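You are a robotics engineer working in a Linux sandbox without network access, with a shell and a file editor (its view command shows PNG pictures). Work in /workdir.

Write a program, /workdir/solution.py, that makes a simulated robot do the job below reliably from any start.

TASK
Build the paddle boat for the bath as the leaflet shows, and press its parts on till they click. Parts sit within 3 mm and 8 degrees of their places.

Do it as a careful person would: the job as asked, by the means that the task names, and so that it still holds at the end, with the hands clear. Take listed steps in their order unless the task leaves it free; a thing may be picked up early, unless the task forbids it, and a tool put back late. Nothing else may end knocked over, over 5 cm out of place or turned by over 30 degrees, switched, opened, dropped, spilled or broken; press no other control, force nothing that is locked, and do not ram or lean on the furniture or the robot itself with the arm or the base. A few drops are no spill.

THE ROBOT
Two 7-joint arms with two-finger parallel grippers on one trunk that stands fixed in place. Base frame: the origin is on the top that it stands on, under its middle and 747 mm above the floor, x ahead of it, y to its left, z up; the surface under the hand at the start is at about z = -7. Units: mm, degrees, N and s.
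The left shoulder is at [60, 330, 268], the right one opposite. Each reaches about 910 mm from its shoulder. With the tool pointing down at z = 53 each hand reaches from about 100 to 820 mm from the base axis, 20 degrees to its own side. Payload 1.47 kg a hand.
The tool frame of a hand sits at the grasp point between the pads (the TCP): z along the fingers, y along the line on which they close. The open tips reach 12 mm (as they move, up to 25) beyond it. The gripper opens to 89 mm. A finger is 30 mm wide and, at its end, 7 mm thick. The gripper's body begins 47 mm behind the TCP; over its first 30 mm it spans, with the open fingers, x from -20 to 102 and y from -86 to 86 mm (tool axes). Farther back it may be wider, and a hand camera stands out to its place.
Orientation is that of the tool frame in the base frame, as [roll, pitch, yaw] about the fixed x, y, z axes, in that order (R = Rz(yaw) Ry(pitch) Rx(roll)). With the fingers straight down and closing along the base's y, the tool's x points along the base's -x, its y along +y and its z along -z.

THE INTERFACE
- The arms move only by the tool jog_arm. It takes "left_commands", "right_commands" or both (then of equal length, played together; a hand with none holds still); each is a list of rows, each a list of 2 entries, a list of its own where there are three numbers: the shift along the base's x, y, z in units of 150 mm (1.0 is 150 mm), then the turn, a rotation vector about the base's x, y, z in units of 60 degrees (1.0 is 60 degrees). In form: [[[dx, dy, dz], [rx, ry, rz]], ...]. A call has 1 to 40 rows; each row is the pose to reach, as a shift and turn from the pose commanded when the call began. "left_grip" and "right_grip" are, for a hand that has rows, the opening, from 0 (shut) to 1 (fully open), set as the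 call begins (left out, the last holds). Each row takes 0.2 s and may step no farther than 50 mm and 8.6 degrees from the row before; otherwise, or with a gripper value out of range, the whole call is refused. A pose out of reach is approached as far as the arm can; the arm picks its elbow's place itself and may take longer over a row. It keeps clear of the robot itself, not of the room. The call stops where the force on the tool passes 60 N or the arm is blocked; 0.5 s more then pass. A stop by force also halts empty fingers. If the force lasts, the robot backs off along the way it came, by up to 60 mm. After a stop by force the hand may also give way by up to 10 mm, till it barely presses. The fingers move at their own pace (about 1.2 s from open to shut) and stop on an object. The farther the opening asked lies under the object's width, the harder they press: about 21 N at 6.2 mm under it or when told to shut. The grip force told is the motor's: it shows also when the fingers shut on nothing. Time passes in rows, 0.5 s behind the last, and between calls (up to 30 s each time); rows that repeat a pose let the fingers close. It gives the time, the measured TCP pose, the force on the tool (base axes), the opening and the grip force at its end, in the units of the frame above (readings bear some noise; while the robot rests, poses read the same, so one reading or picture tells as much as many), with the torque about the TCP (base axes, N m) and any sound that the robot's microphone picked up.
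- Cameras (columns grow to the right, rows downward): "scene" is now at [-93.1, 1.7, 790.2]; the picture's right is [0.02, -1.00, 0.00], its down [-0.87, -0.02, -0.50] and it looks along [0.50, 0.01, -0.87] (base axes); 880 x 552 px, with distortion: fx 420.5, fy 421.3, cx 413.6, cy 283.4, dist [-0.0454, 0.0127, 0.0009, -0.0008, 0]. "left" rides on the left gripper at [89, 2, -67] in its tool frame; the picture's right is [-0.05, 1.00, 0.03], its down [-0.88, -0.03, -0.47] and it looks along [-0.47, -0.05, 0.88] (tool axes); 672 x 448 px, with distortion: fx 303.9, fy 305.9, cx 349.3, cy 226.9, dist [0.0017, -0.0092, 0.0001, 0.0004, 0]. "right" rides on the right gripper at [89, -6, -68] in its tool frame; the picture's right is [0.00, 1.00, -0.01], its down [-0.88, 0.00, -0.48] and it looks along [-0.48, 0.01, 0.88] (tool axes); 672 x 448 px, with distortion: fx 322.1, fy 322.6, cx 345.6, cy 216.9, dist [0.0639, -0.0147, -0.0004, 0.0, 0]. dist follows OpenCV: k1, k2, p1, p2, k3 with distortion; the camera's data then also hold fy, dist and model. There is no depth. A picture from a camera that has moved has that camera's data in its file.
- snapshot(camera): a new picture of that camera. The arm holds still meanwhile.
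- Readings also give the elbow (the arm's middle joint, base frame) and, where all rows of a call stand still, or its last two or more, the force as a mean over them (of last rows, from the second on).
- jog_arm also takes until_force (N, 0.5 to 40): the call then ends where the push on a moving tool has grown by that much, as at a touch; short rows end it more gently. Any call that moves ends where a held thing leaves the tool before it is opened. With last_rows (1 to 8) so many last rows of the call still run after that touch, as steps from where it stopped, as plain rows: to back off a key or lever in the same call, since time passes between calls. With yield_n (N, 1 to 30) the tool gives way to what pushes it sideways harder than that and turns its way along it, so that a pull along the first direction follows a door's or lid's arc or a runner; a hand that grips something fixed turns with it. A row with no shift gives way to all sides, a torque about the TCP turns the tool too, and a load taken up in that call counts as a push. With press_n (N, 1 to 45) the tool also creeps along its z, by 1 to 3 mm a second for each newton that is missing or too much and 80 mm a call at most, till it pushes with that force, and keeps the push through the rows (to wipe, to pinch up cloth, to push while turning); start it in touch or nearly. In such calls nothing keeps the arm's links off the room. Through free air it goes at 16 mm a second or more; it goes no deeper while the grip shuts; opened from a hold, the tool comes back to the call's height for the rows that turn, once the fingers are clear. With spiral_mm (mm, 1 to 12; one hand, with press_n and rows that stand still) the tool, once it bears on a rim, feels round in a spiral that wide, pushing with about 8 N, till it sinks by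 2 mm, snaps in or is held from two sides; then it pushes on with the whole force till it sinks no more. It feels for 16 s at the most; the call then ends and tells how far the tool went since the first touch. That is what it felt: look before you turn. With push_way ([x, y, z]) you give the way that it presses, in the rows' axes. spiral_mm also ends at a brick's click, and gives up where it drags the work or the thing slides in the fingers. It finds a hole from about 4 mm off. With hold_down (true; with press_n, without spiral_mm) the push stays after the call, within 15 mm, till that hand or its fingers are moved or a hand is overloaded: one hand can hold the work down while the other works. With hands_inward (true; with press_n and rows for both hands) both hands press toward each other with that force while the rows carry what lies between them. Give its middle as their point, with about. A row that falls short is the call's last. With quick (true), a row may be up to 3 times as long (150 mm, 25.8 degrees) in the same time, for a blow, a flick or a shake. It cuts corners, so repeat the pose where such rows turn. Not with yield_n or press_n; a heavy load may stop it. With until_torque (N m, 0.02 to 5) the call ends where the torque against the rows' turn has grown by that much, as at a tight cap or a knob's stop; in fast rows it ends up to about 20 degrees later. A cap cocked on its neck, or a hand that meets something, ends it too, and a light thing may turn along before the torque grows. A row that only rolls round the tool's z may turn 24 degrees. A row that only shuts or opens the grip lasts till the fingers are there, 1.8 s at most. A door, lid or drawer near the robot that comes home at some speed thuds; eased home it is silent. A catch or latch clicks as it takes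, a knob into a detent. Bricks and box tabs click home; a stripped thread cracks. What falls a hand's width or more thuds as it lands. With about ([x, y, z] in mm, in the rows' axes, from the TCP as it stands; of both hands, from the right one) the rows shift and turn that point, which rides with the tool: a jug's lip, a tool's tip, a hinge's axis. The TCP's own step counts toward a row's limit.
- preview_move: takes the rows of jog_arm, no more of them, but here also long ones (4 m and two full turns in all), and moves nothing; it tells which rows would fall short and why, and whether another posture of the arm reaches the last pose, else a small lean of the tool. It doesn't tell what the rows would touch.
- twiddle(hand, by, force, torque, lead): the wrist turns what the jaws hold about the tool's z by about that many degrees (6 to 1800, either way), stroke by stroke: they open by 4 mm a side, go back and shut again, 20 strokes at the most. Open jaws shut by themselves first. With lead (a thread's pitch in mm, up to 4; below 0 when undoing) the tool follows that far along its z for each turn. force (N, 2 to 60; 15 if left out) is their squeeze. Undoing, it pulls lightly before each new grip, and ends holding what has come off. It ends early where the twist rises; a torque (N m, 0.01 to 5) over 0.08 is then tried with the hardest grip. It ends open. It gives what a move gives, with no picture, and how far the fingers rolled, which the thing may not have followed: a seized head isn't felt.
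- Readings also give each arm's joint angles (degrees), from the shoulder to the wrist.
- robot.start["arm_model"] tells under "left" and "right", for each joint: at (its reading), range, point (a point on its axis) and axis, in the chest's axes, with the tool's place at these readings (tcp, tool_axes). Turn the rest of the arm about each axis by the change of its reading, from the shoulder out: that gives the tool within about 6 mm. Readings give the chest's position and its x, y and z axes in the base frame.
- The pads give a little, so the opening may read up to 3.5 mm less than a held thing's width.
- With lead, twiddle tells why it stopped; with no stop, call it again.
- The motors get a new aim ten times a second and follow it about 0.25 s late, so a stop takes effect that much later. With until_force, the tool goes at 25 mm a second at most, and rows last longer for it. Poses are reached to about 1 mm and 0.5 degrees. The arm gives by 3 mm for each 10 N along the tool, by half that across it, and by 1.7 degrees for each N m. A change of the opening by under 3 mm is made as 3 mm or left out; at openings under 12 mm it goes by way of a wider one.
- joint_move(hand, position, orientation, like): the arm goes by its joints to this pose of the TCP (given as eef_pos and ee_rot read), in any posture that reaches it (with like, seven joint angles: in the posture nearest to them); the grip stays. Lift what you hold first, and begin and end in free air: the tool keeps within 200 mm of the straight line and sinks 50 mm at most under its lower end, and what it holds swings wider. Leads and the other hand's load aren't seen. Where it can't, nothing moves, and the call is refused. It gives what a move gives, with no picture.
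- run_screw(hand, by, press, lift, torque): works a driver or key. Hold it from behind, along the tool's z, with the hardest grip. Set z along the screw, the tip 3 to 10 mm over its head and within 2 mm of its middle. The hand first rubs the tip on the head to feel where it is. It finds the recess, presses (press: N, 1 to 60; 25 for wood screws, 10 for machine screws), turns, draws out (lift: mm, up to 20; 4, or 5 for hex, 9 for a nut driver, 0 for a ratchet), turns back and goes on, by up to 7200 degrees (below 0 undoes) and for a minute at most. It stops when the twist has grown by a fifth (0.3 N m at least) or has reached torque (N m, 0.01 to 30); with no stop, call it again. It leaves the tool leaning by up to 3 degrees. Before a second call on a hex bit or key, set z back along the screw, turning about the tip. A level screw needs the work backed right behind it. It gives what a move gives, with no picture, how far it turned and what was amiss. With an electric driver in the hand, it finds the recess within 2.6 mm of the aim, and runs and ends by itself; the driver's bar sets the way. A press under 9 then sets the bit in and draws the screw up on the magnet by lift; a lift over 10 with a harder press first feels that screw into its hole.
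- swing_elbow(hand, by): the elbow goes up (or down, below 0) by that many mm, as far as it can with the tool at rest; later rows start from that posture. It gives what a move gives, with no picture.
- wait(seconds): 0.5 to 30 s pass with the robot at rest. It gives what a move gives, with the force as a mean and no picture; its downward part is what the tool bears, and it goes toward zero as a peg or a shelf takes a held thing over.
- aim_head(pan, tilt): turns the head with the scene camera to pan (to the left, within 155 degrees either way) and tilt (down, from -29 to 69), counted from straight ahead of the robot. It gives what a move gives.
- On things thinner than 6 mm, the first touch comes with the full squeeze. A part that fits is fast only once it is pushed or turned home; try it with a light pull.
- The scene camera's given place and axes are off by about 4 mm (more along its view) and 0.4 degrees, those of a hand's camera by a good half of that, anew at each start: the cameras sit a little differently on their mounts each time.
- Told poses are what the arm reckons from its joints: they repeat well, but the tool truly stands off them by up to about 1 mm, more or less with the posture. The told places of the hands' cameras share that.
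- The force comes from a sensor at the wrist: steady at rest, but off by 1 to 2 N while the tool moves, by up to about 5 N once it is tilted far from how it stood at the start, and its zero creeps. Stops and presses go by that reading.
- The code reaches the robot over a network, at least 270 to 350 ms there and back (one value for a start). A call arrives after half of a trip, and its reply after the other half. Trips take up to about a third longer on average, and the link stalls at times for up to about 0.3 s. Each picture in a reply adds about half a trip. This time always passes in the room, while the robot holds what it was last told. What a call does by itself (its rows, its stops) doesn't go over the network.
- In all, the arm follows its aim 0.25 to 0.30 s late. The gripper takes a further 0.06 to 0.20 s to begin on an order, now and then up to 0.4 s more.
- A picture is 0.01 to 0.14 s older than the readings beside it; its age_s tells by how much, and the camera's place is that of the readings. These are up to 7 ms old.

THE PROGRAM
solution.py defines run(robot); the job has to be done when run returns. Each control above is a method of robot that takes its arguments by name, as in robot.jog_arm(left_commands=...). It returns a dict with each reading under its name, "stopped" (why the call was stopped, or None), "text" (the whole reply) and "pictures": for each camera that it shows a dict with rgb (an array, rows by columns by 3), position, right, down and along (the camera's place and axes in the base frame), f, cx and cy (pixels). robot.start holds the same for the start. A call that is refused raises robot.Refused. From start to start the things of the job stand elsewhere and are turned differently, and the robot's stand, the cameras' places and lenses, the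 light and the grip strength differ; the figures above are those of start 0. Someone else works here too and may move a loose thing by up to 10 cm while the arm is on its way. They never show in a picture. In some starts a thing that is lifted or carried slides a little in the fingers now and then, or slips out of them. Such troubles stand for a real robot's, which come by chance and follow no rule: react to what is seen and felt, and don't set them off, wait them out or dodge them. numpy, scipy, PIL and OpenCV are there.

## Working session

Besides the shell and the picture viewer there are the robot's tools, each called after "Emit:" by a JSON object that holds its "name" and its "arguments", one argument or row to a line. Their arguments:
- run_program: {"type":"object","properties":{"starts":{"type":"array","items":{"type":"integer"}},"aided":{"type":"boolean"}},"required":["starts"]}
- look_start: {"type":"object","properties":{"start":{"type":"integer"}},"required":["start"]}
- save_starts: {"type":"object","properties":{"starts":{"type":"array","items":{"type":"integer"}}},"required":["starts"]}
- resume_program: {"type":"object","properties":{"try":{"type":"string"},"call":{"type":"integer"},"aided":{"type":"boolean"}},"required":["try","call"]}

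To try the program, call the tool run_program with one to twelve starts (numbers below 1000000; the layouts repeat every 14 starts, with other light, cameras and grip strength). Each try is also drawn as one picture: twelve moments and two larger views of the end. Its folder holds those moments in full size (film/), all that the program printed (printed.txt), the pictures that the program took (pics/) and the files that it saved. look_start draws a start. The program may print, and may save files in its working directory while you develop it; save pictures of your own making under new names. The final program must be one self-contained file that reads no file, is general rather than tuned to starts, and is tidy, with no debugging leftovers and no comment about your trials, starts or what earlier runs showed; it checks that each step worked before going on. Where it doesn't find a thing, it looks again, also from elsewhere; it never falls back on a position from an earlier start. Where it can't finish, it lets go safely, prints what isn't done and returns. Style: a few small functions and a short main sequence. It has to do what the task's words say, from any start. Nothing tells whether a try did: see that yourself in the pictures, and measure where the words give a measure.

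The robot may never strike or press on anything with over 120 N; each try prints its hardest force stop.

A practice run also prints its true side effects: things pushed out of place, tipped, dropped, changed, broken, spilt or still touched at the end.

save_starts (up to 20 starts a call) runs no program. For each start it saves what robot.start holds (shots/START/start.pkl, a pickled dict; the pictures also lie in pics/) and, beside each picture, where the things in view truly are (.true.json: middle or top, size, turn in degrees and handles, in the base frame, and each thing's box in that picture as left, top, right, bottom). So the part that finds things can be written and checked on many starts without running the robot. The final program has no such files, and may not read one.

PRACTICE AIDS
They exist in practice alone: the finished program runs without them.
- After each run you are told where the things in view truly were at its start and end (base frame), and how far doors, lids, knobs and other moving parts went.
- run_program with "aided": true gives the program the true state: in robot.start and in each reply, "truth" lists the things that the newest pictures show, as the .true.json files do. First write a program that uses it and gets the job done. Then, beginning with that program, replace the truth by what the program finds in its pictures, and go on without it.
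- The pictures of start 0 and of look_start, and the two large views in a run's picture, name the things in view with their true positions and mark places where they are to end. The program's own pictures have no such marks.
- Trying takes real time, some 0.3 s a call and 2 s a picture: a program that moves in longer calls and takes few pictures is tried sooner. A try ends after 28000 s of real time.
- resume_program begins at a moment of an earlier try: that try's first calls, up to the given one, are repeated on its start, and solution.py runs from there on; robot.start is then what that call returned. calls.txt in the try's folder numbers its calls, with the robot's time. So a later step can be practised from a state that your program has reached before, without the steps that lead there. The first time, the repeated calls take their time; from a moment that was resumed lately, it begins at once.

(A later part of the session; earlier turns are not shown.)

```bash
cd /workdir && cat src/f_*.py src/g_*.py src/h_*.py
```

```text
# ---------------------------------------------------------------- arm and gripper models

class Arm:
    """Kinematics of one arm, for many postures (in degrees) at once."""

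    def __init__(self, model, chest):
        self.zero = np.array(model["at"], float)
        self.low, self.high = np.array(model["range"], float).T + [[5], [-5]]
        self.points = apply(chest, model["point"])
        self.axes = unit(model["axis"]) @ chest[:3, :3].T
        self.tool = pose(model["tcp"])
        self.tool[:3, :3] = Rotation.from_matrix(np.transpose(model["tool_axes"])).as_matrix()
        self.tool = chest @ self.tool
        self.shoulder = self.points[0]

    def forward(self, postures):
        """Tool poses, and the places and axes of the joints."""
        angles = np.radians(np.atleast_2d(postures) - self.zero)[..., None, None]
        turn, shift = np.tile(np.eye(3), (len(angles), 1, 1)), 0
        points, axes = [], []
        for k, (point, axis) in enumerate(zip(self.points, self.axes)):
            points.append(turn @ point + shift)
            axes.append(turn @ axis)
            spin = np.cross(np.eye(3), axis)
            turn = turn @ (np.eye(3) + np.sin(angles[:, k]) * spin + (1 - np.cos(angles[:, k])) * (spin @ spin))
            shift = points[-1] - turn @ point
        tools = np.tile(np.eye(4), (len(angles), 1, 1))
        tools[:, :3, :3], tools[:, :3, 3] = turn, shift
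        return tools @ self.tool, np.stack(points, 1), np.stack(axes, 1)

    def first_guess(self, tools):
        """Elbow-up postures that face the given tool poses."""
        out = tools[:, :3, 3] - 200 * tools[:, :3, 2] - self.shoulder
        postures = np.tile([0.0, 15, 0, 110, 0, 55, 0], (len(tools), 1))
        postures[:, 0] = np.degrees(np.arctan2(out[:, 1], out[:, 0])) * np.sign(self.axes[0, 2])
        now, _, axes = self.forward(postures)
        rest = Rotation.from_matrix(tools[:, :3, :3] @ now[:, :3, :3].transpose(0, 2, 1)).as_quat()
        postures[:, 6] = np.degrees(2 * np.arctan2((rest[:, :3] * axes[:, 6]).sum(1), rest[:, 3]))
        return postures

    def solve(self, tools, postures=None):
        """Postures for some tool poses, with the elbow up, and by how much they miss."""
        fresh = postures is None
        postures = self.first_guess(tools) if fresh else np.array(np.atleast_2d(postures), float)
        ease = np.array([1, 1, 0.15, 1, 1, 1, 1])
        for damping in np.geomspace(80, 4, 22 if fresh else 10):
            now, points, axes = self.forward(postures)
            twist = np.cross(now[:, :3, :3], tools[:, :3, :3], axis=1).sum(2) / 2
            miss = np.c_[tools[:, :3, 3] - now[:, :3, 3], 300 * twist]
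            slopes = np.dstack([np.cross(axes, now[:, None, :3, 3] - points), 300 * axes]) * ease[:, None]
            pull = np.linalg.solve(slopes.transpose(0, 2, 1) @ slopes + damping ** 2 * np.eye(6), miss[..., None])
            postures += np.clip(np.degrees(slopes @ pull)[..., 0] * ease, -25, 25)
            if fresh:
                postures[:, 6] = (postures[:, 6] + 180) % 360 - 180
            postures[:, :6] = np.clip(postures, self.low, self.high)[:, :6]
        beyond = np.abs(postures - np.clip(postures, self.low, self.high)).max(1)
        return postures, norm(miss, axis=1) + 5 * beyond

    def balls(self, postures, width):
        """Balls (x, y, z, radius) that cover the arm: the column's four first, the gripper's seven last."""
        tools, points, axes = self.forward(postures)
        shoulder, _, upper, elbow, wrist, _, flange = points.transpose(1, 0, 2)
        forearm = axes[:, 4] * ((wrist - elbow) * axes[:, 4]).sum(1, keepdims=True)
        knob = flange - axes[:, 6] * ((flange - wrist) * axes[:, 6]).sum(1, keepdims=True)
        balls = [(shoulder - k * UP, 64) for k in (240, 160, 80, 0)]
        balls += [(shoulder + k * axes[:, 1], 62) for k in (-55, 55)]
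        balls += [(shoulder + k * (upper - shoulder), 70) for k in (0.3, 0.55, 0.8)]
        balls += [(elbow + k * axes[:, 3], 60) for k in (-50, 50)]
        balls += [(wrist - k * forearm, 56) for k in (0.8, 0.6, 0.4, 0.2)]
        balls += [(wrist, 68), (knob, 52), ((knob + flange) / 2, 50), (flange, 48)]
        gripper = [(0, side * width / 2, z, 35 - z) for side in (-1, 1) for z in (10, -20)]
        gripper += [(0, 0, -60, 65), (0, 0, -120, 70), (85, 0, -80, 50)]
        balls += [(tools[:, :3] @ [x, y, z, 1], radius) for x, y, z, radius in gripper]
        return np.stack([np.c_[at, np.full(len(at), radius)] for at, radius in balls], 1)

    def strain(self, postures):
        """A cost that grows toward the joints' limits, a stretched or folded elbow and a straight wrist."""
        slack = np.minimum(postures - self.low, self.high - postures)
        elbow, wrist = postures[:, 3], postures[:, 5]
        return (20 * np.exp(-np.maximum(slack, 0) / 6).sum(1) + 0.02 * np.maximum(50 - elbow, 0) ** 2
                + 0.03 * np.abs(postures[:, [2, 4]]).sum(1) + 4 * np.exp(-(wrist / 10) ** 2))


def fingertip(width):
    """How far the fingers reach beyond the TCP at some opening."""
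    return np.sqrt(55 ** 2 - (width / 2 - 9) ** 2) - 30


def hand_boxes(width, opening):
    """Boxes (lower and upper corners) round the half y > 0 of a hand whose jaws move between two widths."""
    inner, outer, tip = width / 2, opening / 2, fingertip(min(max(18, width), opening))
    return np.array([[(-15.5, inner, tip - 18), (15.5, outer + 7.5, tip)],
                     [(-15.5, inner, tip - 36), (15.5, outer + 11, tip - 18)],
                     [(-15.5, inner, tip - 50), (15.5, outer + 22, tip - 36)],
                     [(-18, inner, -77), (18, outer + 42, tip - 50)],
                     [(-22, 0, -77), (22, 52, -47)],
                     [(-43, 0, -160), (43, 57, -77)],
                     [(0, 0, -112), (108, 30, -52)]])


def box_corners(boxes):
    """The corners of some boxes and of their mirror images."""
    corners = boxes[:, :1] + grid([0, 1], [0, 1], [0, 1]) * (boxes[:, 1:] - boxes[:, :1])
    return np.r_[corners, corners * [1, -1, 1]]


def box_points(boxes):
    """Points all over some boxes and their mirror images, closer together on small ones."""
    points = []
    for low, high in boxes:
        counts = np.ceil((high - low) / np.clip((high - low).max() / 6, 4, 12)).astype(int) + 1
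        shares = grid(*(np.linspace(0, 1, count) for count in counts))
        points.append(low + shares[(shares[:, 0] % 1 == 0) | (shares[:, 2] == 1)] * (high - low))
    return np.concatenate(points + [half * [1, -1, 1] for half in points])


def finger_plate(width, tip, corner, near, far):
    plate = block(width, tip + 40, [(0, -abs(far - near) / 2), (0, abs(far - near) / 2)], BLACK, corner, y=tip / 2 - 20)
    return moved(plate, (0.3, (near + far) / 2, -1.8), (90, 0, 0))


FULL_OPENING = 88.8
OPEN_FINGERS = Shape([finger_plate(width, tip, corner, side * near, side * far) for side in (-1, 1)
                      for width, tip, corner, near, far in
                      ((29, 12.3, 2.4, 44.4, 46.1), (30.7, 13, 2.2, 46.1, 51.6), (30.7, -3.9, 0.3, 51.6, 52.3))])


# ---------------------------------------------------------------- the robot

class Hand:
    """One arm with its gripper and camera. The readings are shared with the other hand."""

    def __init__(self, robot, name, readings):
        self.robot, self.name, self.readings = robot, name, readings
        chest = pose(readings["chest position"])
        chest[:3, :3] = np.transpose(readings["chest axes"])
        self.arm = Arm(readings["arm_model"][name], chest)
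        self.told_mount = self.mount = inverse(self.tool) @ View(readings["pictures"][name]).camera
        self.tint, self.clicked = BOARD_TINT, False
        self.other = self.held = self.grasp = None

    def read(self, what):
        return np.array(self.readings[f"{self.name}_{what}"], float)

    @property
    def tool(self):
        return pose(self.read("eef_pos"), Rotation.from_euler("xyz", self.read("ee_rot"), True).as_rotvec(True))

    @property
    def posture(self):
        return self.read("joint angles")

    @property
    def width(self):
        return float(self.read("gripper_width"))

    @property
    def force(self):
        return self.read("wrist_force")

    def call(self, control, **arguments):
        try:
            reply = getattr(self.robot, control)(**arguments)
        except self.robot.Refused as refusal:
            raise Failed(str(refusal)) from refusal
        self.readings.update(reply)
        self.clicked |= "snap" in str(reply.get("heard"))
        return reply["stopped"]

    def jog(self, shift=(0, 0, 0), turn=(0, 0, 0), step=25, opening=None, **options):
        """A straight move from the commanded pose, by so many mm a row."""
        count = int(np.clip(np.ceil(max(norm(shift) / step, norm(turn) / 6)), 1, 40))
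        whole = np.array([np.divide(shift, 150), np.divide(turn, 60)])
        options[f"{self.name}_commands"] = [(whole * (k + 1) / count).tolist() for k in range(count)]
        if opening is not None:
            options[f"{self.name}_grip"] = float(np.clip(opening / FULL_OPENING, 0, 1))
        return self.call("jog_arm", **options)

    def glide(self, target, **options):
        return self.jog(*between(self.tool, target), **options)

    def swing(self, posture):
        """A move by the joints."""
        tool = self.arm.forward(posture)[0][0]
        angles = Rotation.from_matrix(tool[:3, :3]).as_euler("xyz", True)
        stopped = self.call("joint_move", hand=self.name, position=tool[:3, 3].tolist(),
                            orientation=angles.tolist(), like=posture.tolist())
        if stopped:
            raise Failed(stopped)

    def picture(self):
        view = View(self.robot.snapshot(camera=self.name)["pictures"][self.name])
        view.hand, view.tool = self, view.camera @ inverse(self.told_mount)
        for hand, tool in ((self, view.tool), (self.other, self.other.tool)):
            boxes = hand_boxes(hand.width, hand.width)[:3 if hand is self else None]
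            balls = hand.arm.balls(hand.posture, hand.width)[0, :9 if hand is self else -7]
            view.robot += list(apply(tool, box_corners(boxes + [[-1], [1]])))
            view.robot += [ball[:3] + ball[3] * unit(grid(*[[-1, 0, 1]] * 3)) for ball in balls]
        return self.develop(view)

    def develop(self, view):
        """Applies what is known of the camera to one of its views, and leaves the robot out of it."""
        view.camera = view.tool @ self.mount
        view.cover(view.robot)
        classify(view, self.tint)
        return view

    def calibrate(self, views):
        """Learns where the camera really sits from the open fingers, which stay sharp in a blend of views."""
        blend = copy.copy(views[0])
        blend.camera, blend.lab = self.told_mount, np.mean([view.lab for view in views], axis=0)
        blend.cover([grid([-18, 18], [-70, 70], [-42, -24])])
        fits = [fit([blend], OPEN_FINGERS, pose(shift), (4, 4, 4, 0, 0, 0, 0), spans=(12, 8, 5, 3, 2, 2),
                    silhouette=True) for shift in grid([-3, 3], [-4, 0, 4], [-3, 3])]
        at, share = max(fits, key=lambda pair: pair[1])
        if share > 0.5:
            self.mount = inverse(at) @ self.told_mount


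# ---------------------------------------------------------------- what stands where

UNSEEN_HEIGHT = 240
POST = [(0, 0, z, 58 if z < 60 else 46) for z in range(0, 850, 20)] + [(45, 0, 85, 40), (45, 0, 110, 40)]


class Part:
    def __init__(self, name, step=None):
        self.name, self.step, self.kind = name, step, KINDS[name]
        self.shape, self.at, self.mounted = Shape(SOLIDS[name]), None, False

    @property
    def middle(self):
        return apply(self.at, self.shape.middle)

    def imagined(self, at):
        twin = copy.copy(self)
        twin.at = at
        return twin


class Bench:
    """The hands and all that is known of the things on the table."""

    def __init__(self, robot):
        readings = dict(robot.start)
        self.robot, self.hands = robot, [Hand(robot, name, readings) for name in HANDS]
        self.hands[0].other, self.hands[1].other = self.hands[::-1]
        self.parts = [Part("hull")] + [Part(step.name, step) for step in STEPS]
        self.hull, self.scale = self.parts[0], 1.0
        self.board = self.leaflet = None
        self.random, self.restless = np.random.default_rng(0), 0

    def parent(self, part):
        return next(other for other in self.parts if other.name == part.step.parent)

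    def seat(self, part):
        return self.parent(part).at @ pose(np.multiply(part.step.place, self.scale))

    def move_boat(self, at):
        """Notes a new pose for the hull and what is on it; one that is scaled resizes the kit."""
        growth = norm(at[:3, 0])
        at = at @ np.diag([1 / growth] * 3 + [1])
        self.scale *= growth
        for part in self.parts:
            if abs(growth - 1) > 1e-6:
                part.shape = Shape(SOLIDS[part.name], self.scale)
            if part.mounted:
                part.at = at @ inverse(self.hull.at) @ part.at
        self.hull.at = at

    def placed(self, without=()):
        return [part for part in self.parts if part.at is not None and part not in without]

    def loose(self):
        return [part for part in self.placed([self.hull]) if not part.mounted]

    def things(self, without=()):
        """Shapes and poses of all that may hide something."""
        leaflet = [] if self.leaflet is None else [(LEAFLET, self.leaflet)]
        return [(part.shape, part.at) for part in self.placed(without)] + leaflet

    def inside_board(self, points):
        """How far some points lie within the board's edges."""
        return (BOARD_SIZE[:2] / 2 - np.abs(apply(inverse(self.board), points)[..., :2])).min(-1)

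    def ground(self, points, margin=0):
        return self.board[2, 3] - BOARD_SIZE[2] * (self.inside_board(points) < -margin)

    def likelihood(self, places):
        """How likely a loose part is to lie at some places: near the board and not in or behind something."""
        along, behind, _ = apply(inverse(self.leaflet), places).T
        free = (behind < 10) | (np.abs(along) > 215)
        for base in [np.zeros(3)] + [hand.arm.shoulder for hand in self.hands]:
            free &= np.abs(places - base)[:, :2].max(1) > (75 if base.any() else 60)
        for part in self.placed():
            free &= ~part.shape.holds(apply(inverse(part.at), places), 4)
        return free * np.exp(np.minimum(self.inside_board(places), 0) / 250)

    def taken(self, part, at):
        """Whether a part in some pose would be inside another one."""
        return any(shape.holds(apply(inverse(there) @ at, part.shape.skin)).mean() > 0.3
                   for shape, there in self.things([part]))

    def obstacles(self, without=()):
        """Points with radii that cover the parts, the leaflet, the table past the board and the head's post."""
        points = [np.insert(apply(part.at, part.shape.skin[::16]), 3, 0, 1) for part in self.placed(without)]
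        if self.leaflet is not None:
            sheet = grid(np.linspace(-210, 210, 29), np.linspace(0, 300, 21), [-9])
            stand = grid(np.linspace(-200, 200, 15), range(30, 190, 25), [-8])
            clutter = grid(range(510, 720, 50), range(-440, 70, 50), [20])
            points += [np.c_[apply(self.leaflet @ pose(turn=(60, 0, 0)), sheet), 15 + sheet[:, 1] / 15],
                       np.insert(apply(self.leaflet, stand), 3, 22, 1),
                       np.insert(apply(self.leaflet, clutter), 3, 40, 1)]
        return np.concatenate([POST, *points])


class Space:
    """What one arm has to keep clear of: for its hand, maps of heights that are widened by some margins."""

    CORNER, SIZE, MARGINS = np.array([-300, -1000]), (1400, 2000), (0, 1, 2, 3, 5, 12)

    def __init__(self, bench, hand, other_posture, without=()):
        self.arm, self.floor = hand.arm, UNSEEN_HEIGHT + 40 if bench.leaflet is None else 50
        self.balls, self.other_arm = bench.obstacles(without), hand.other.arm.balls(other_posture, hand.other.width)[0]
        columns = self.other_arm[:6], self.arm.balls(hand.posture, 0)[0, :4]
        heights = self.height_map(bench, np.concatenate([self.balls, *columns]), without)
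        self.maps = [cv2.dilate(heights, cv2.getStructuringElement(cv2.MORPH_ELLIPSE, (2 * margin + 1,) * 2))
                     for margin in self.MARGINS]

    def cells(self, x, y):
        return tuple(np.int32(np.clip(v - low + 0.5, 0, size - 1)) for v, low, size in
                     zip((x, y), np.float32(self.CORNER), self.SIZE))

    def height_map(self, bench, balls, without):
        heights = np.zeros(self.SIZE, np.float32)
        if bench.board is not None:
            corners = apply(bench.board, (BOARD_SIZE / 2 + 3) * [(1, 1, 0), (1, -1, 0), (-1, -1, 0), (-1, 1, 0)])
            heights += bench.board[2, 3] - BOARD_SIZE[2]
            cv2.fillConvexPoly(heights, np.c_[self.cells(*corners.T[:2])[::-1]], bench.board[2, 3])
        for x, y, z, radius in sorted(balls[balls[:, 3] > 0], key=lambda ball: ball[2] + ball[3]):
            cv2.circle(heights, self.cells(x, y)[::-1], int(radius), z + radius, -1)
        for part in bench.placed(without):
            x, y, z = np.float32(apply(part.at, part.shape.dust)).T
            np.maximum.at(heights, self.cells(x, y), z)
        return heights

    def hand_gaps(self, tools, points, levels=slice(None)):
        """For each tool pose, how high some points of the hand stay above each of some maps."""
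        gaps, points = [], np.float32(np.insert(points, 3, 1, 1).T)
        for some in np.array_split(np.float32(tools), len(tools) // 200 + 1):
            rows, columns = self.cells(some[:, 0] @ points, some[:, 1] @ points)
            cells, z = rows * self.SIZE[1] + columns, some[:, 2] @ points
            gaps.append([(z - heights.take(cells)).min(1) for heights in self.maps[levels]])
        return np.hstack(gaps).T

    def link_gaps(self, postures, width):
        """For each posture, how far the links stay from things and the table, and the arm from the other one."""
        def gap(a, b):
            return (cdist(a[:, :3], b[:, :3]) - a[:, 3:] - b[:, 3]).min()

        return np.array([(gap(own[:-7], self.balls), (own[:-7, 2] - own[:-7, 3]).min(), gap(own, self.other_arm))
                         for own in self.arm.balls(postures, width)[:, 6:]]).reshape(-1, 3)

    def leeway(self, postures, width, load=()):
        """By how much a hand with its load and the links exceed the distances that they keep on their way."""
        tools, points = self.arm.forward(postures)[0], np.array([*box_points(hand_boxes(width, width)), *load])
        return np.c_[self.hand_gaps(tools, points, slice(1, None, 2)) - 15, self.link_gaps(postures, width) - 12,
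                     (tools[:, 2, :3] @ points.T).min(1) + tools[:, 2, 3] - self.floor]
```

```bash
cd /workdir && cat src/i_*.py src/j_*.py
```

```text
# ---------------------------------------------------------------- getting about

PARKED = np.array([-40.0, -30, 0, 130, 0, 60, 0])
JOINT_SWEEP = np.array([1, 1, 0.6, 0.8, 0.45, 0.45, 0.2])
DOWN = pose(turn=(0, 180, 0))


def least(options):
    """Of some tuples that begin with a cost, the one that costs least."""
    return min(options, key=lambda option: option[0])


def cheapest(costs, extra, batch):
    """The index with about the least sum of its cost and of an extra cost that is dear to compute, and that sum."""
    best, lowest, order = 0, np.inf, np.argsort(costs)
    for k, start in enumerate(range(0, len(order), batch)):
        some = order[start:start + batch]
        some = some[costs[some] < lowest * 0.98 ** k]
        if not len(some):
            break
        totals = costs[some] + extra(some)
        if totals.min() < lowest:
            best, lowest = some[totals.argmin()], totals.min()
    return best, lowest


def route(bench, hand, goal):
    """Postures that lead to a goal, each in a straight line of the joints from the last and clear of all."""
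    arm, space = hand.arm, Space(bench, hand, hand.other.posture)
    load = apply(inverse(hand.grasp), hand.held.shape.skin) if hand.held else ()
    swivel = (goal - hand.posture) * np.eye(7)[0]
    ends = np.array([hand.posture, goal, (hand.posture + goal) / 2, hand.posture + swivel, goal - swivel])
    raised = [arm.solve(pose(UP * z) @ arm.forward(ends)[0], ends)[0] for z in (40, 110, 210, 320)]
    folded = np.where([1, 0, 0, 0, 0, 0, 1], ends, PARKED)
    stops = np.r_[ends, np.clip(np.concatenate([*raised, folded]), arm.low, arm.high)]
    at_ends, places = space.leeway(ends[:2], hand.width, load), arm.forward(ends[:2])[0][:, :3, 3]

    def shortfall(a, b):
        way = np.linspace(stops[a], stops[b], int(np.abs((stops[a] - stops[b]) * JOINT_SWEEP).max()) + 3)
        near_end = cdist(arm.forward(way)[0][:, :3, 3], places) < 80
        return ((near_end[..., None] * (at_ends - 3)).min(1, initial=0) - space.leeway(way, hand.width, load)).max()

    lengths, checked = cdist(stops * JOINT_SWEEP, stops * JOINT_SWEEP) + 25, set()
    while (before := dijkstra(lengths, indices=0, return_predecessors=True)[1])[1] >= 0:
        path = [1]
        while path[0]:
            path.insert(0, before[path[0]])
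        legs = set(itertools.pairwise(path)) - checked
        if not legs:
            return stops[path]
        checked |= legs
        for leg in legs:
            short = shortfall(*leg)
            lengths[leg] = (lengths[leg] + 1000 * (short > 0)) * (short < 9)
    raise Failed(f"no free way for the {hand.name} arm")


def travel(bench, hand, goal):
    if np.abs(goal - hand.posture).max() < 0.5:
        return
    for start, stop in itertools.pairwise(route(bench, hand, goal)):
        for posture in np.linspace(start, stop, int(np.abs(stop - start)[:6].max() / 60) + 2)[1:]:
            hand.swing(posture)


def park(bench, hand):
    if np.abs(hand.posture - PARKED).max() > 10:
        travel(bench, hand, PARKED)


def viewpoint(bench, hand, point, distance, unlike):
    """The best posture from which a hand's camera sees a point, and its cost."""
    yaw, tilt, farther = grid(range(0, 360, 20), [-10, 8, 28, 48, 66], [1, 1.3, 1.8]).T
    tools = np.array([pose(point) @ yawed(a) @ DOWN @ pose(turn=(0, t, 0)) @
                      pose(-apply(hand.mount, UP * distance * k)) for a, t, k in zip(yaw, tilt, farther)])
    postures, miss = hand.arm.solve(tools)
    cameras = tools @ hand.mount
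    costs = ((tilt - 28) / 14) ** 2 + 50 * (farther - 1) + hand.arm.strain(postures)
    costs += 0.15 * norm((postures - hand.posture) * JOINT_SWEEP, axis=1)
    for eye in unlike:
        costs += 40 * np.exp(-(norm(unit(point - eye) - cameras[:, :3, 2], axis=1) / 0.4) ** 2)
    clear = (Space(bench, hand, PARKED).leeway(postures, hand.width) > 10).all(1)
    screens = [(shape, at) for shape, at in bench.things() if norm(apply(at, shape.middle) - point) > 20]
    best, cost = cheapest(np.where((miss < 1) & clear, costs, np.inf),
                          lambda some: [30 * hidden(eye, point[None], screens)[0] for eye in cameras[some, :3, 3]], 8)
    return cost, hand, postures[best]


def look_at(bench, point, distance, hands=None, unlike=()):
    """A picture of a point, by the hand that gets there best, and from another side than some eyes."""
    cost, hand, posture = least(viewpoint(bench, hand, point, distance, unlike) for hand in hands or bench.hands)
    if cost == np.inf:
        raise Failed("no place to look from")
    park(bench, hand.other)
    travel(bench, hand, posture)
    return hand.picture()


def look_round(bench, point, distance, count):
    views = []
    for _ in range(count):
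        views.append(look_at(bench, point, distance, unlike=[view.eye for view in views]))
    return views


# ---------------------------------------------------------------- the first look round

def fit_hull(bench, views, doubt, **options):
    """Corrects the boat's pose, and the kit's size if that is in doubt; tells whether the boat is there."""
    match = refine(views, bench.hull.shape, bench.hull.at, bench.things([bench.hull]), doubt, **options)
    if match.share > 0.38:
        bench.move_boat(match.at)
    return match.share > 0.38


def find_hull(bench, views, size_doubt):
    hull, found = bench.hull, []
    places, clarity = blobs(views, hull.shape, 30)
    for place in places[np.argsort(-clarity)[:3]]:
        near = best_views(views, place, hull.shape.radius, [], 4)
        found += [refine(near, hull.shape, at, [], (8, 8, 4, 1, 1, 5, size_doubt), spans=(14, 10, 7, 5, 3, 2))
                  for at in near and guesses(near, hull, UPRIGHT, place, [3])]
    match = max(found, key=lambda match: match.share, default=Match(0, None))
    if match.share < 0.25:
        raise Failed("the hull is not to be seen")
    bench.move_boat(match.at)


def find_board(bench, views):
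    """The board is the patch of its colour that comes nearest to its size."""
    level, boxes = bench.hull.at[2, 3], []
    shown = plan_view(views, [view.colours[BOARD] for view in views], level)
    for least in (0.3, 0.45, 0.6, 0.75):
        labels = ndimage.label(ndimage.binary_opening(shown > least, np.ones((4, 4))))[0]
        large = np.flatnonzero(np.bincount(labels.ravel())[1:] > 4000) + 1
        boxes += [cv2.minAreaRect(np.float32(grid(MAP_X, MAP_Y)[labels.ravel() == k])) for k in large]
    misfit = [np.abs(np.sort(size)[::-1] - BOARD_SIZE[:2]).max() for _, size, _ in boxes]
    if min(misfit, default=np.inf) > 60:
        raise Failed("the board is not to be seen")
    middle, size, angle = boxes[np.argmin(misfit)]
    stretch = np.diag([*(np.sort(size)[::-1] + 2) / BOARD_SIZE[:2], 1, 1])
    bench.board = pose((*middle, level)) @ yawed(angle + 90 * (size[0] < size[1])) @ stretch


def find_leaflet(bench, views):
    """The leaflet leans back from one of the board's long edges; its print tells which."""
    def printed(at):
        points = apply(at, LEAFLET.skin[::8])
        seen = [(view, view.project(points)[0]) for view in views]
        return np.concatenate([view.read(view.edges.max(0), px[view.shows(px)]) for view, px in seen] + [[0]]).mean()

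    yaw = np.degrees(np.arctan2(bench.board[1, 0], bench.board[0, 0]))
    at = max((pose(bench.board[:3, 3]) @ yawed(yaw + side) @ pose((0, 188, -1.5)) for side in (0, 180)), key=printed)
    fits = [fit(views, LEAFLET, at @ pose(shift), (15, 8, 1, 0, 0, 2, 3),
                spans=(16, 12, 8, 5, 3, 2), frame=at, silhouette=True)
            for shift in grid([-16, 0, 16], [-10, 0, 10], [0])]
    fitted, share = max(fits, key=lambda pair: pair[1])
    bench.leaflet = fitted if share > 0.3 else at


def overview(bench):
    """Pictures from high above the whole table; leaves both hands parked."""
    views = []
    for hand in bench.hands:
        hand.jog(UP * max(330 - hand.tool[2, 3], 0), opening=FULL_OPENING)
    park(bench, bench.hands[1])
    for hand in bench.hands:
        for swivel, wrist in ((62, 60), (30, 60), (22, 30), (-2, 60), (-40, 60)):
            travel(bench, hand, np.r_[swivel, PARKED[1:5], wrist, 0])
            views.append(hand.picture())
    return views


def learn_cameras(bench, views):
    """Finds each camera's true place and its colour cast."""
    for hand in bench.hands:
        hand.calibrate([view for view in views if view.hand is hand])
    find_hull(bench, [view.hand.develop(view) for view in views], 4)
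    for hand in bench.hands:
        hand.tint = board_tint([view for view in views if view.hand is hand], bench.hull.at[:3, 3])
    for view in views:
        view.hand.develop(view)


def sweep(bench, distance):
    """Closer pictures of the board and of the table round it, by both hands."""
    points, views = apply(bench.board, grid([-300, -100, 100, 300], [-130, 130], [0])), []
    for hand, point in itertools.product(bench.hands, sorted(points, key=lambda p: p[1])):
        if norm(point - hand.arm.shoulder) < 880:
            with suppress(Failed):
                views.append(look_at(bench, point, distance, [hand]))
    return views


def measure_hull(bench, views):
    """Close views of the hull give the kit's size and the board's height."""
    if not fit_hull(bench, views, (4, 4, 4, 1, 1, 3, 3), spans=(9, 6, 4, 3, 2, 2)):
        raise Failed("the hull is not where it was")
    bench.board[2, 3] += bench.hull.at[2, 3] - bench.ground(bench.hull.at[:3, 3], 20)


def match_near(bench, views, part, place):
    """The way in which a part is likeliest to be lying near a place."""
    others = bench.things([part])
    near, best = best_views(views, place, part.shape.radius, others), Match(0, None)
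    levels = np.unique([bench.ground(place, margin) for margin in (-30, 30)])
    for rests, lead in ((part.kind.rests, 0), (part.kind.rare, 0.06)):
        found = [refine(near, part.shape, at, others, (5, 5, 3, 9, 9, 9, 0), spans=(8, 6, 4, 3, 2, 2))
                 for at in near and guesses(near, part, rests, place, levels)]
        found = [match for match in found if match.share > best.share + lead and not bench.taken(part, match.at)]
        best = max(found, key=lambda match: match.share, default=best)
    return best


def find_parts(bench, views, least):
    """Looks for the parts whose places aren't known, the large ones first."""
    for part in sorted(bench.parts, key=lambda part: -np.prod(np.ptp(part.shape.corners, axis=0))):
        if part.at is None:
            places, clarity = blobs(views, part.shape, bench.board[2, 3] + 14)
            chance = clarity * bench.likelihood(places)
            matches = (match_near(bench, views, part, places[i]) for i in np.argsort(-chance)[:20] if chance[i])
            part.at = next((match.at for match in matches if match.share > least), None)


def sighting(bench, view, part):
    """The direction, in the tool's axes, in which a view shows a part's middle, if it does so clearly."""
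    frame = pose(part.middle - view.eye) @ view.camera
    at, share = fit([view], part.shape, part.at, (5, 5, 0, 0, 0, 0, 0), bench.things([part]), frame=frame)
    return unit(apply(at, part.shape.middle) - view.eye) @ view.tool[:3, :3] if share > 0.55 else None


def tune_camera(bench, hand, views):
    """Shifts and turns a camera on its mount till its lines of sight to each part meet in one point."""
    seen = [(k, view.tool, ray) for k, part in enumerate(bench.placed()) for view in views
            if view.hand is hand and view.shows(view.project(part.middle)[0])
            and (ray := sighting(bench, view, part)) is not None]
    if len(seen) < 20:
        return
    which, tools, rays = map(np.array, zip(*seen))
    same = which[:, None] == which

    def misses(x):
        change = pose(x[:3], x[3:])
        eyes, ways = (tools @ change @ hand.mount)[:, :3, 3:], (tools @ change)[:, :3, :3] @ rays[..., None]
        across = (np.eye(3) - ways * ways.transpose(0, 2, 1)) * -250 * ways[:, 2:] / eyes[:, 2:]
        meet = np.linalg.pinv(np.tensordot(same, across, 1), 1e-6) @ np.tensordot(same, across @ eyes, 1)
        return np.r_[(across @ (meet - eyes)).ravel(), 0.7 * x]

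    x = least_squares(misses, np.zeros(6), loss="soft_l1", f_scale=0.5).x
    hand.mount = pose(x[:3], x[3:]) @ hand.mount
    for view in views:
        view.camera = view.tool @ view.hand.mount


def settle(bench, views, part):
    """Corrects a loose part's pose by the views that show it best, or forgets it if it isn't there."""
    others = bench.things([part])
    match = refine(best_views(views, part.middle, part.shape.radius, others), part.shape, part.at, others)
    part.at = match.at if match.share > 0.45 else None


def survey(bench):
    """Finds the board, the leaflet, the hull and the parts, and calibrates the cameras on them."""
    views = overview(bench)
    learn_cameras(bench, views)
    find_board(bench, views)
    find_leaflet(bench, views)
    views += sweep(bench, 300) + look_round(bench, bench.hull.middle, 215, 3)
    measure_hull(bench, views[-3:])
    find_parts(bench, views, 0.55)
    for hand in bench.hands:
        tune_camera(bench, hand, views)
    measure_hull(bench, views[-3:])
    for part in bench.loose():
        settle(bench, views, part)
    find_parts(bench, views, 0.5)
```

```bash
cd /workdir && cat src/k_*.py
```

```text
# ---------------------------------------------------------------- choosing a grasp

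HOVER = 75
Stop = namedtuple("Stop", "cost tool above opening")
Plan = namedtuple("Plan", "cost hand width pick goal place")
NO_PLAN = Plan(np.inf, *[None] * 5)


def pad_poses(hold, scale):
    """Tool poses that put the pads on a hold that closes along y, each with a cost for a poor contact."""
    points, reach = np.insert(hold.points * scale, 1, 0, 1), fingertip(hold.width * scale)
    for tilt, depth, aside in grid(range(-170, 181, 10), [5, 7, 9, 12, 16], [-11, -8.5, -4.5, 0, 4.5, 8.5, 11]):
        turned = pose(turn=(0, 180 + tilt, 0))
        x, _, z = (points @ turned[:3, :3]).T
        covered = z < z.min() + depth - 1.5
        middle = x[covered].mean() + aside
        covered &= np.abs(x - middle) < 13
        if covered.any():
            cost = 40 / (norm(np.ptp(points[covered], axis=0)) + 4) + 50 / depth + 0.4 * abs(aside)
            yield turned @ pose((middle, 0, z.min() + depth - reach)), cost


def fits_in_hand(shape, grip, width):
    """Whether nothing of a gripped shape sticks into the fingers or the palm."""
    x, y, z = ((shape.edge[::len(shape.edge) // 400 + 1] - grip[:3, 3]) @ grip[:3, :3]).T
    return not np.any((np.abs(x) < 17) & (z < fingertip(width)) & ((np.abs(np.abs(y) - width / 2 - 5) < 4) | (z < -44)))


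def grasps(bench, part, hold, goal):
    """Tool poses in a part's frame that grip it from above or aslant, with their costs."""
    level = np.cross(part.at[2, :3] + goal[2, :3], UP)
    first = np.degrees(np.arctan2(level[1], level[0])) if norm(level) > 0.14 else 0
    pads, costs = map(np.array, zip(*pad_poses(hold, bench.scale)))
    frame = pose(hold.frame[:3, 3] * (bench.scale - 1)) @ hold.frame
    grips = np.concatenate([yawed(way - 90) @ frame @ pads @ yawed(flip) for flip in (0, 180)
                            for way in (first + np.arange(0, 180, 15) if hold.way is None else [hold.way])])
    tools = part.at @ grips
    costs = np.resize(costs, len(grips)) + (lean(-tools) / 25) ** 2 + (lean(-tools) / 50) ** 8
    costs += bench.restless * bench.random.random(len(grips))
    keep = (lean(-tools) < 76) & (np.abs(tools[:, 2, 1]) < 0.45)
    keep[keep] = [fits_in_hand(part.shape, grip, hold.width * bench.scale) for grip in grips[keep]]
    return grips[keep], costs[keep]


def visits(space, tools, width):
    """What it costs to come straight down to each of some tool poses, the postures above, and the openings."""
    openings, costs = np.minimum([width + 7, width + 16], FULL_OPENING), np.full((len(tools), 2), np.inf)
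    hands = [box_points(hand_boxes(width, opening)) for opening in openings]
    free = np.flatnonzero(space.hand_gaps(tools, hands[0], slice(1))[:, 0] > -0.5)
    for k, points in enumerate(hands):
        gaps = np.maximum(space.hand_gaps(tools[free], points), 0)
        costs[free, k] = np.exp(-gaps / 1.3) @ [20, 20, 10, 5, 3, 3] + 5 * (k == 0)
    above = np.zeros((len(tools), 7))
    if len(free):
        below, miss = space.arm.solve(tools[free])
        above[free], miss_above = space.arm.solve(pose(UP * HOVER) @ tools[free], below)
        room, reached = np.zeros(len(free)), np.maximum(miss, miss_above) < 1
        room[reached] = space.link_gaps(below[reached], width).min(1)
        costs[free] += np.where(room > 5, space.arm.strain(below) + 60 * np.exp(-room / 8), np.inf)[:, None]
    return Stop(costs.min(1), tools, above, openings[costs.argmin(1)])


def plan_with(bench, hand, part, hold, goals, goal_costs, upright):
    """The best way to take a part by some hold to one of some poses, with the tool about so many degrees upright."""
    grips, costs = grasps(bench, part, hold, goals[0])
    if not len(grips):
        return NO_PLAN
    space, width = Space(bench, hand, PARKED, [part]), hold.width * bench.scale
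    picks = visits(space, part.at @ grips, width)
    slant = np.degrees(np.arccos(np.clip(-grips[:, :3, 2] @ goals[:, 2, :3].T, -1, 1)))
    pairs = (costs + picks.cost)[:, None] + goal_costs + (slant / upright) ** 2
    corners = np.insert(box_corners(hand_boxes(width, width)).reshape(-1, 3), 3, 1, 1)
    lowest = np.array([(goal[2] @ grips @ corners.T).min(1) for goal in goals]).T
    pairs[(slant > min(5.2 * upright, 76)) | (lowest < bench.board[2, 3])] = np.inf
    best, cost = cheapest(pairs.ravel(), lambda some: visits(
        space, goals[some % len(goals)] @ grips[some // len(goals)], width).cost, 1000)
    if cost == np.inf:
        return NO_PLAN
    i, k = divmod(best, len(goals))
    place = visits(space, goals[k] @ grips[[i]], width)
    return Plan(cost, hand, width, Stop(*(v[i] for v in picks)), goals[k], Stop(*(v[0] for v in place)))


def best_plan(bench, part, goals, goal_costs=0, upright=25, hands=None):
    return least(plan_with(bench, hand, part, hold, np.array(goals), goal_costs, upright)
                 for hand in hands or bench.hands for hold in part.kind.holds)


def awkward(hand, points):
    """A cost for points that are too near to or too far from an arm to reach straight down."""
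    reach = norm((points - hand.arm.shoulder)[..., :2], axis=-1)
    return (np.maximum(330 - reach, 0) / 20) ** 2 + (np.maximum(reach - 570, 0) / 30) ** 2


def fitters(bench, part, site):
    """The hands that may fit a part: for a clip, only the one at the stern, as the other holds the bow."""
    return [bench.hands[int(site[1, 0] > 0)]] if part.name == "clip" else bench.hands


def plan_fitting(bench, part, upright):
    seat, middle = bench.seat(part) @ pose(UP * part.step.drop), part.shape.middle
    goals = [seat @ yawed(yaw) @ pose(middle, (0, spin, 0)) @ pose(-middle)
             for yaw in range(0, 360, part.kind.turn or 15)
             for spin in (range(-40, 41, 10) if part.name == "wheel" else [0])]
    return best_plan(bench, part, goals, 0, upright, fitters(bench, part, bench.hull.at))


def spread_out(spots, costs, count):
    """The indices of the cheapest few spots that lie well apart."""
    for _ in range(count):
        yield (i := np.argmin(costs))
        costs = np.where(norm(spots - spots[i], axis=1) < 70, np.inf, costs)


def free_poses(bench, part, site, ways):
    """Poses in which a part, turned in some ways, rests on free spots beside the hull's site, and their costs."""
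    work_room = apply(site, grid(range(-150, 151, 20), range(-70, 71, 20), [0]))
    things = cKDTree(np.r_[bench.obstacles([part])[:, :2], work_room[:, :2]])

    def badness(points):
        reach = [awkward(hand, points) + awkward(hand, apply(site, part.step.place))
                 for hand in fitters(bench, part, site)]
        return np.min(reach, 0) + 150 * np.exp((min(part.shape.radius, 30) - things.query(points[..., :2])[0]) / 15)

    spots = apply(bench.board, grid(range(-300, 301, 15), range(-135, 136, 15), [0]))
    costs = badness(spots) + norm(spots - part.middle, axis=1) / 100
    chosen = {i for hand in bench.hands for i in spread_out(spots, costs + awkward(hand, spots), 4)}
    poses, costs = zip(*((resting(part.shape, yawed(yaw) @ turned, spots[i]), costs[i])
                         for i in chosen for turned in ways for yaw in range(0, 360, 30)))
    return np.array(poses), costs + badness(np.array([apply(at, UP * 80) for at in poses])) / 2


def plan_staging(bench, part, site, urge=100):
    """A way to stand a part on a free spot or, if that costs more than urge, to lay it where it is handier."""
    standing, costs = free_poses(bench, part, site, [pose()])
    if part.name == "flag":
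        standing, costs = np.r_[standing, pose(UP * 5) @ standing], np.r_[costs, costs + 20]
    plan = best_plan(bench, part, standing, costs)
    if plan.cost < urge or lean(part.at) < 50:
        return plan
    sequels = [standing[costs.argmin()]]
    if part.name == "flag":
        sequels = [pose(UP * 5) @ sequels[0]] + ([bench.seat(part)] if bench.parent(part).mounted else [])
    on_side = [pose(turn=(0, 90, 0)) @ yawed(roll) for roll in range(0, 360, 90)]
    lying, costs = free_poses(bench, part, site, on_side if lean(part.at) > 135 else [part.at])
    handy = least(best_plan(bench, part.imagined(at), lying, costs) for at in sequels).goal
    costs += [urge - 10 if np.array_equal(at, handy) else urge + 50 for at in lying]
    return least([plan, best_plan(bench, part, lying, costs)])


def hull_sites(bench):
    """Level poses on the board where one hand reaches the bow and the other the stern, with their costs."""
    sites = np.array([pose(spot) @ yawed(side + yaw) for side in (-90, 90) for yaw in range(-45, 46, 15)
                      for spot in apply(bench.board, grid(range(-300, 301, 20), range(-130, 131, 20), [0]))])

    def at_sites(points):
        return np.einsum("nij,kj->nki", sites[:, :3, :3], points * bench.scale) + sites[:, None, :3, 3]

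    sites = sites[bench.inside_board(at_sites(grid([-68, 112], [-30, 30], [0]))).min(1) > 10]
    ends = at_sites(grid([-113, 103], [0], [0]))
    left, right = (awkward(hand, ends) for hand in bench.hands)
    costs = (left + right[:, ::-1]).min(1) + 0.2 * (left + right).sum(1) + 8 * sites[:, 0, 0] ** 2
    costs += 20 * np.exp((apply(inverse(bench.leaflet), ends)[..., 1].max(1) + 70) / 25)
    costs += 20 * np.exp((200 - norm(ends, axis=2).min(1)) / 25)
    costs += np.array([apart(site, bench.hull.at) for site in sites]) @ [1 / 200, 1 / 90]
    return sites, costs


def crowding(bench, part, sites):
    """How far a part reaches into the room that the hands need round the hull at some sites."""
    local = (inverse(sites) @ np.r_[part.middle, 1])[..., :2]
    return part.shape.radius + 40 - norm(np.maximum(np.abs(local) - np.multiply([118, 40], bench.scale), 0), axis=-1)


def choose_site(bench):
    """The best site for the hull, counting the parts that would have to make way."""
    sites, costs = hull_sites(bench)
    parts = bench.loose()
    blocking = np.array([crowding(bench, part, sites) > 0 for part in parts])
    clearing = functools.cache(lambda k: best_plan(bench, parts[k], [parts[k].at]).cost / 20)
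    best, cost = cheapest(costs + 5 * blocking.sum(0),
                          lambda some: [sum(map(clearing, np.flatnonzero(blocking[:, i]))) for i in some], 5)
    if cost == np.inf:
        raise Failed("no room to build the boat")
    return sites[best]
```

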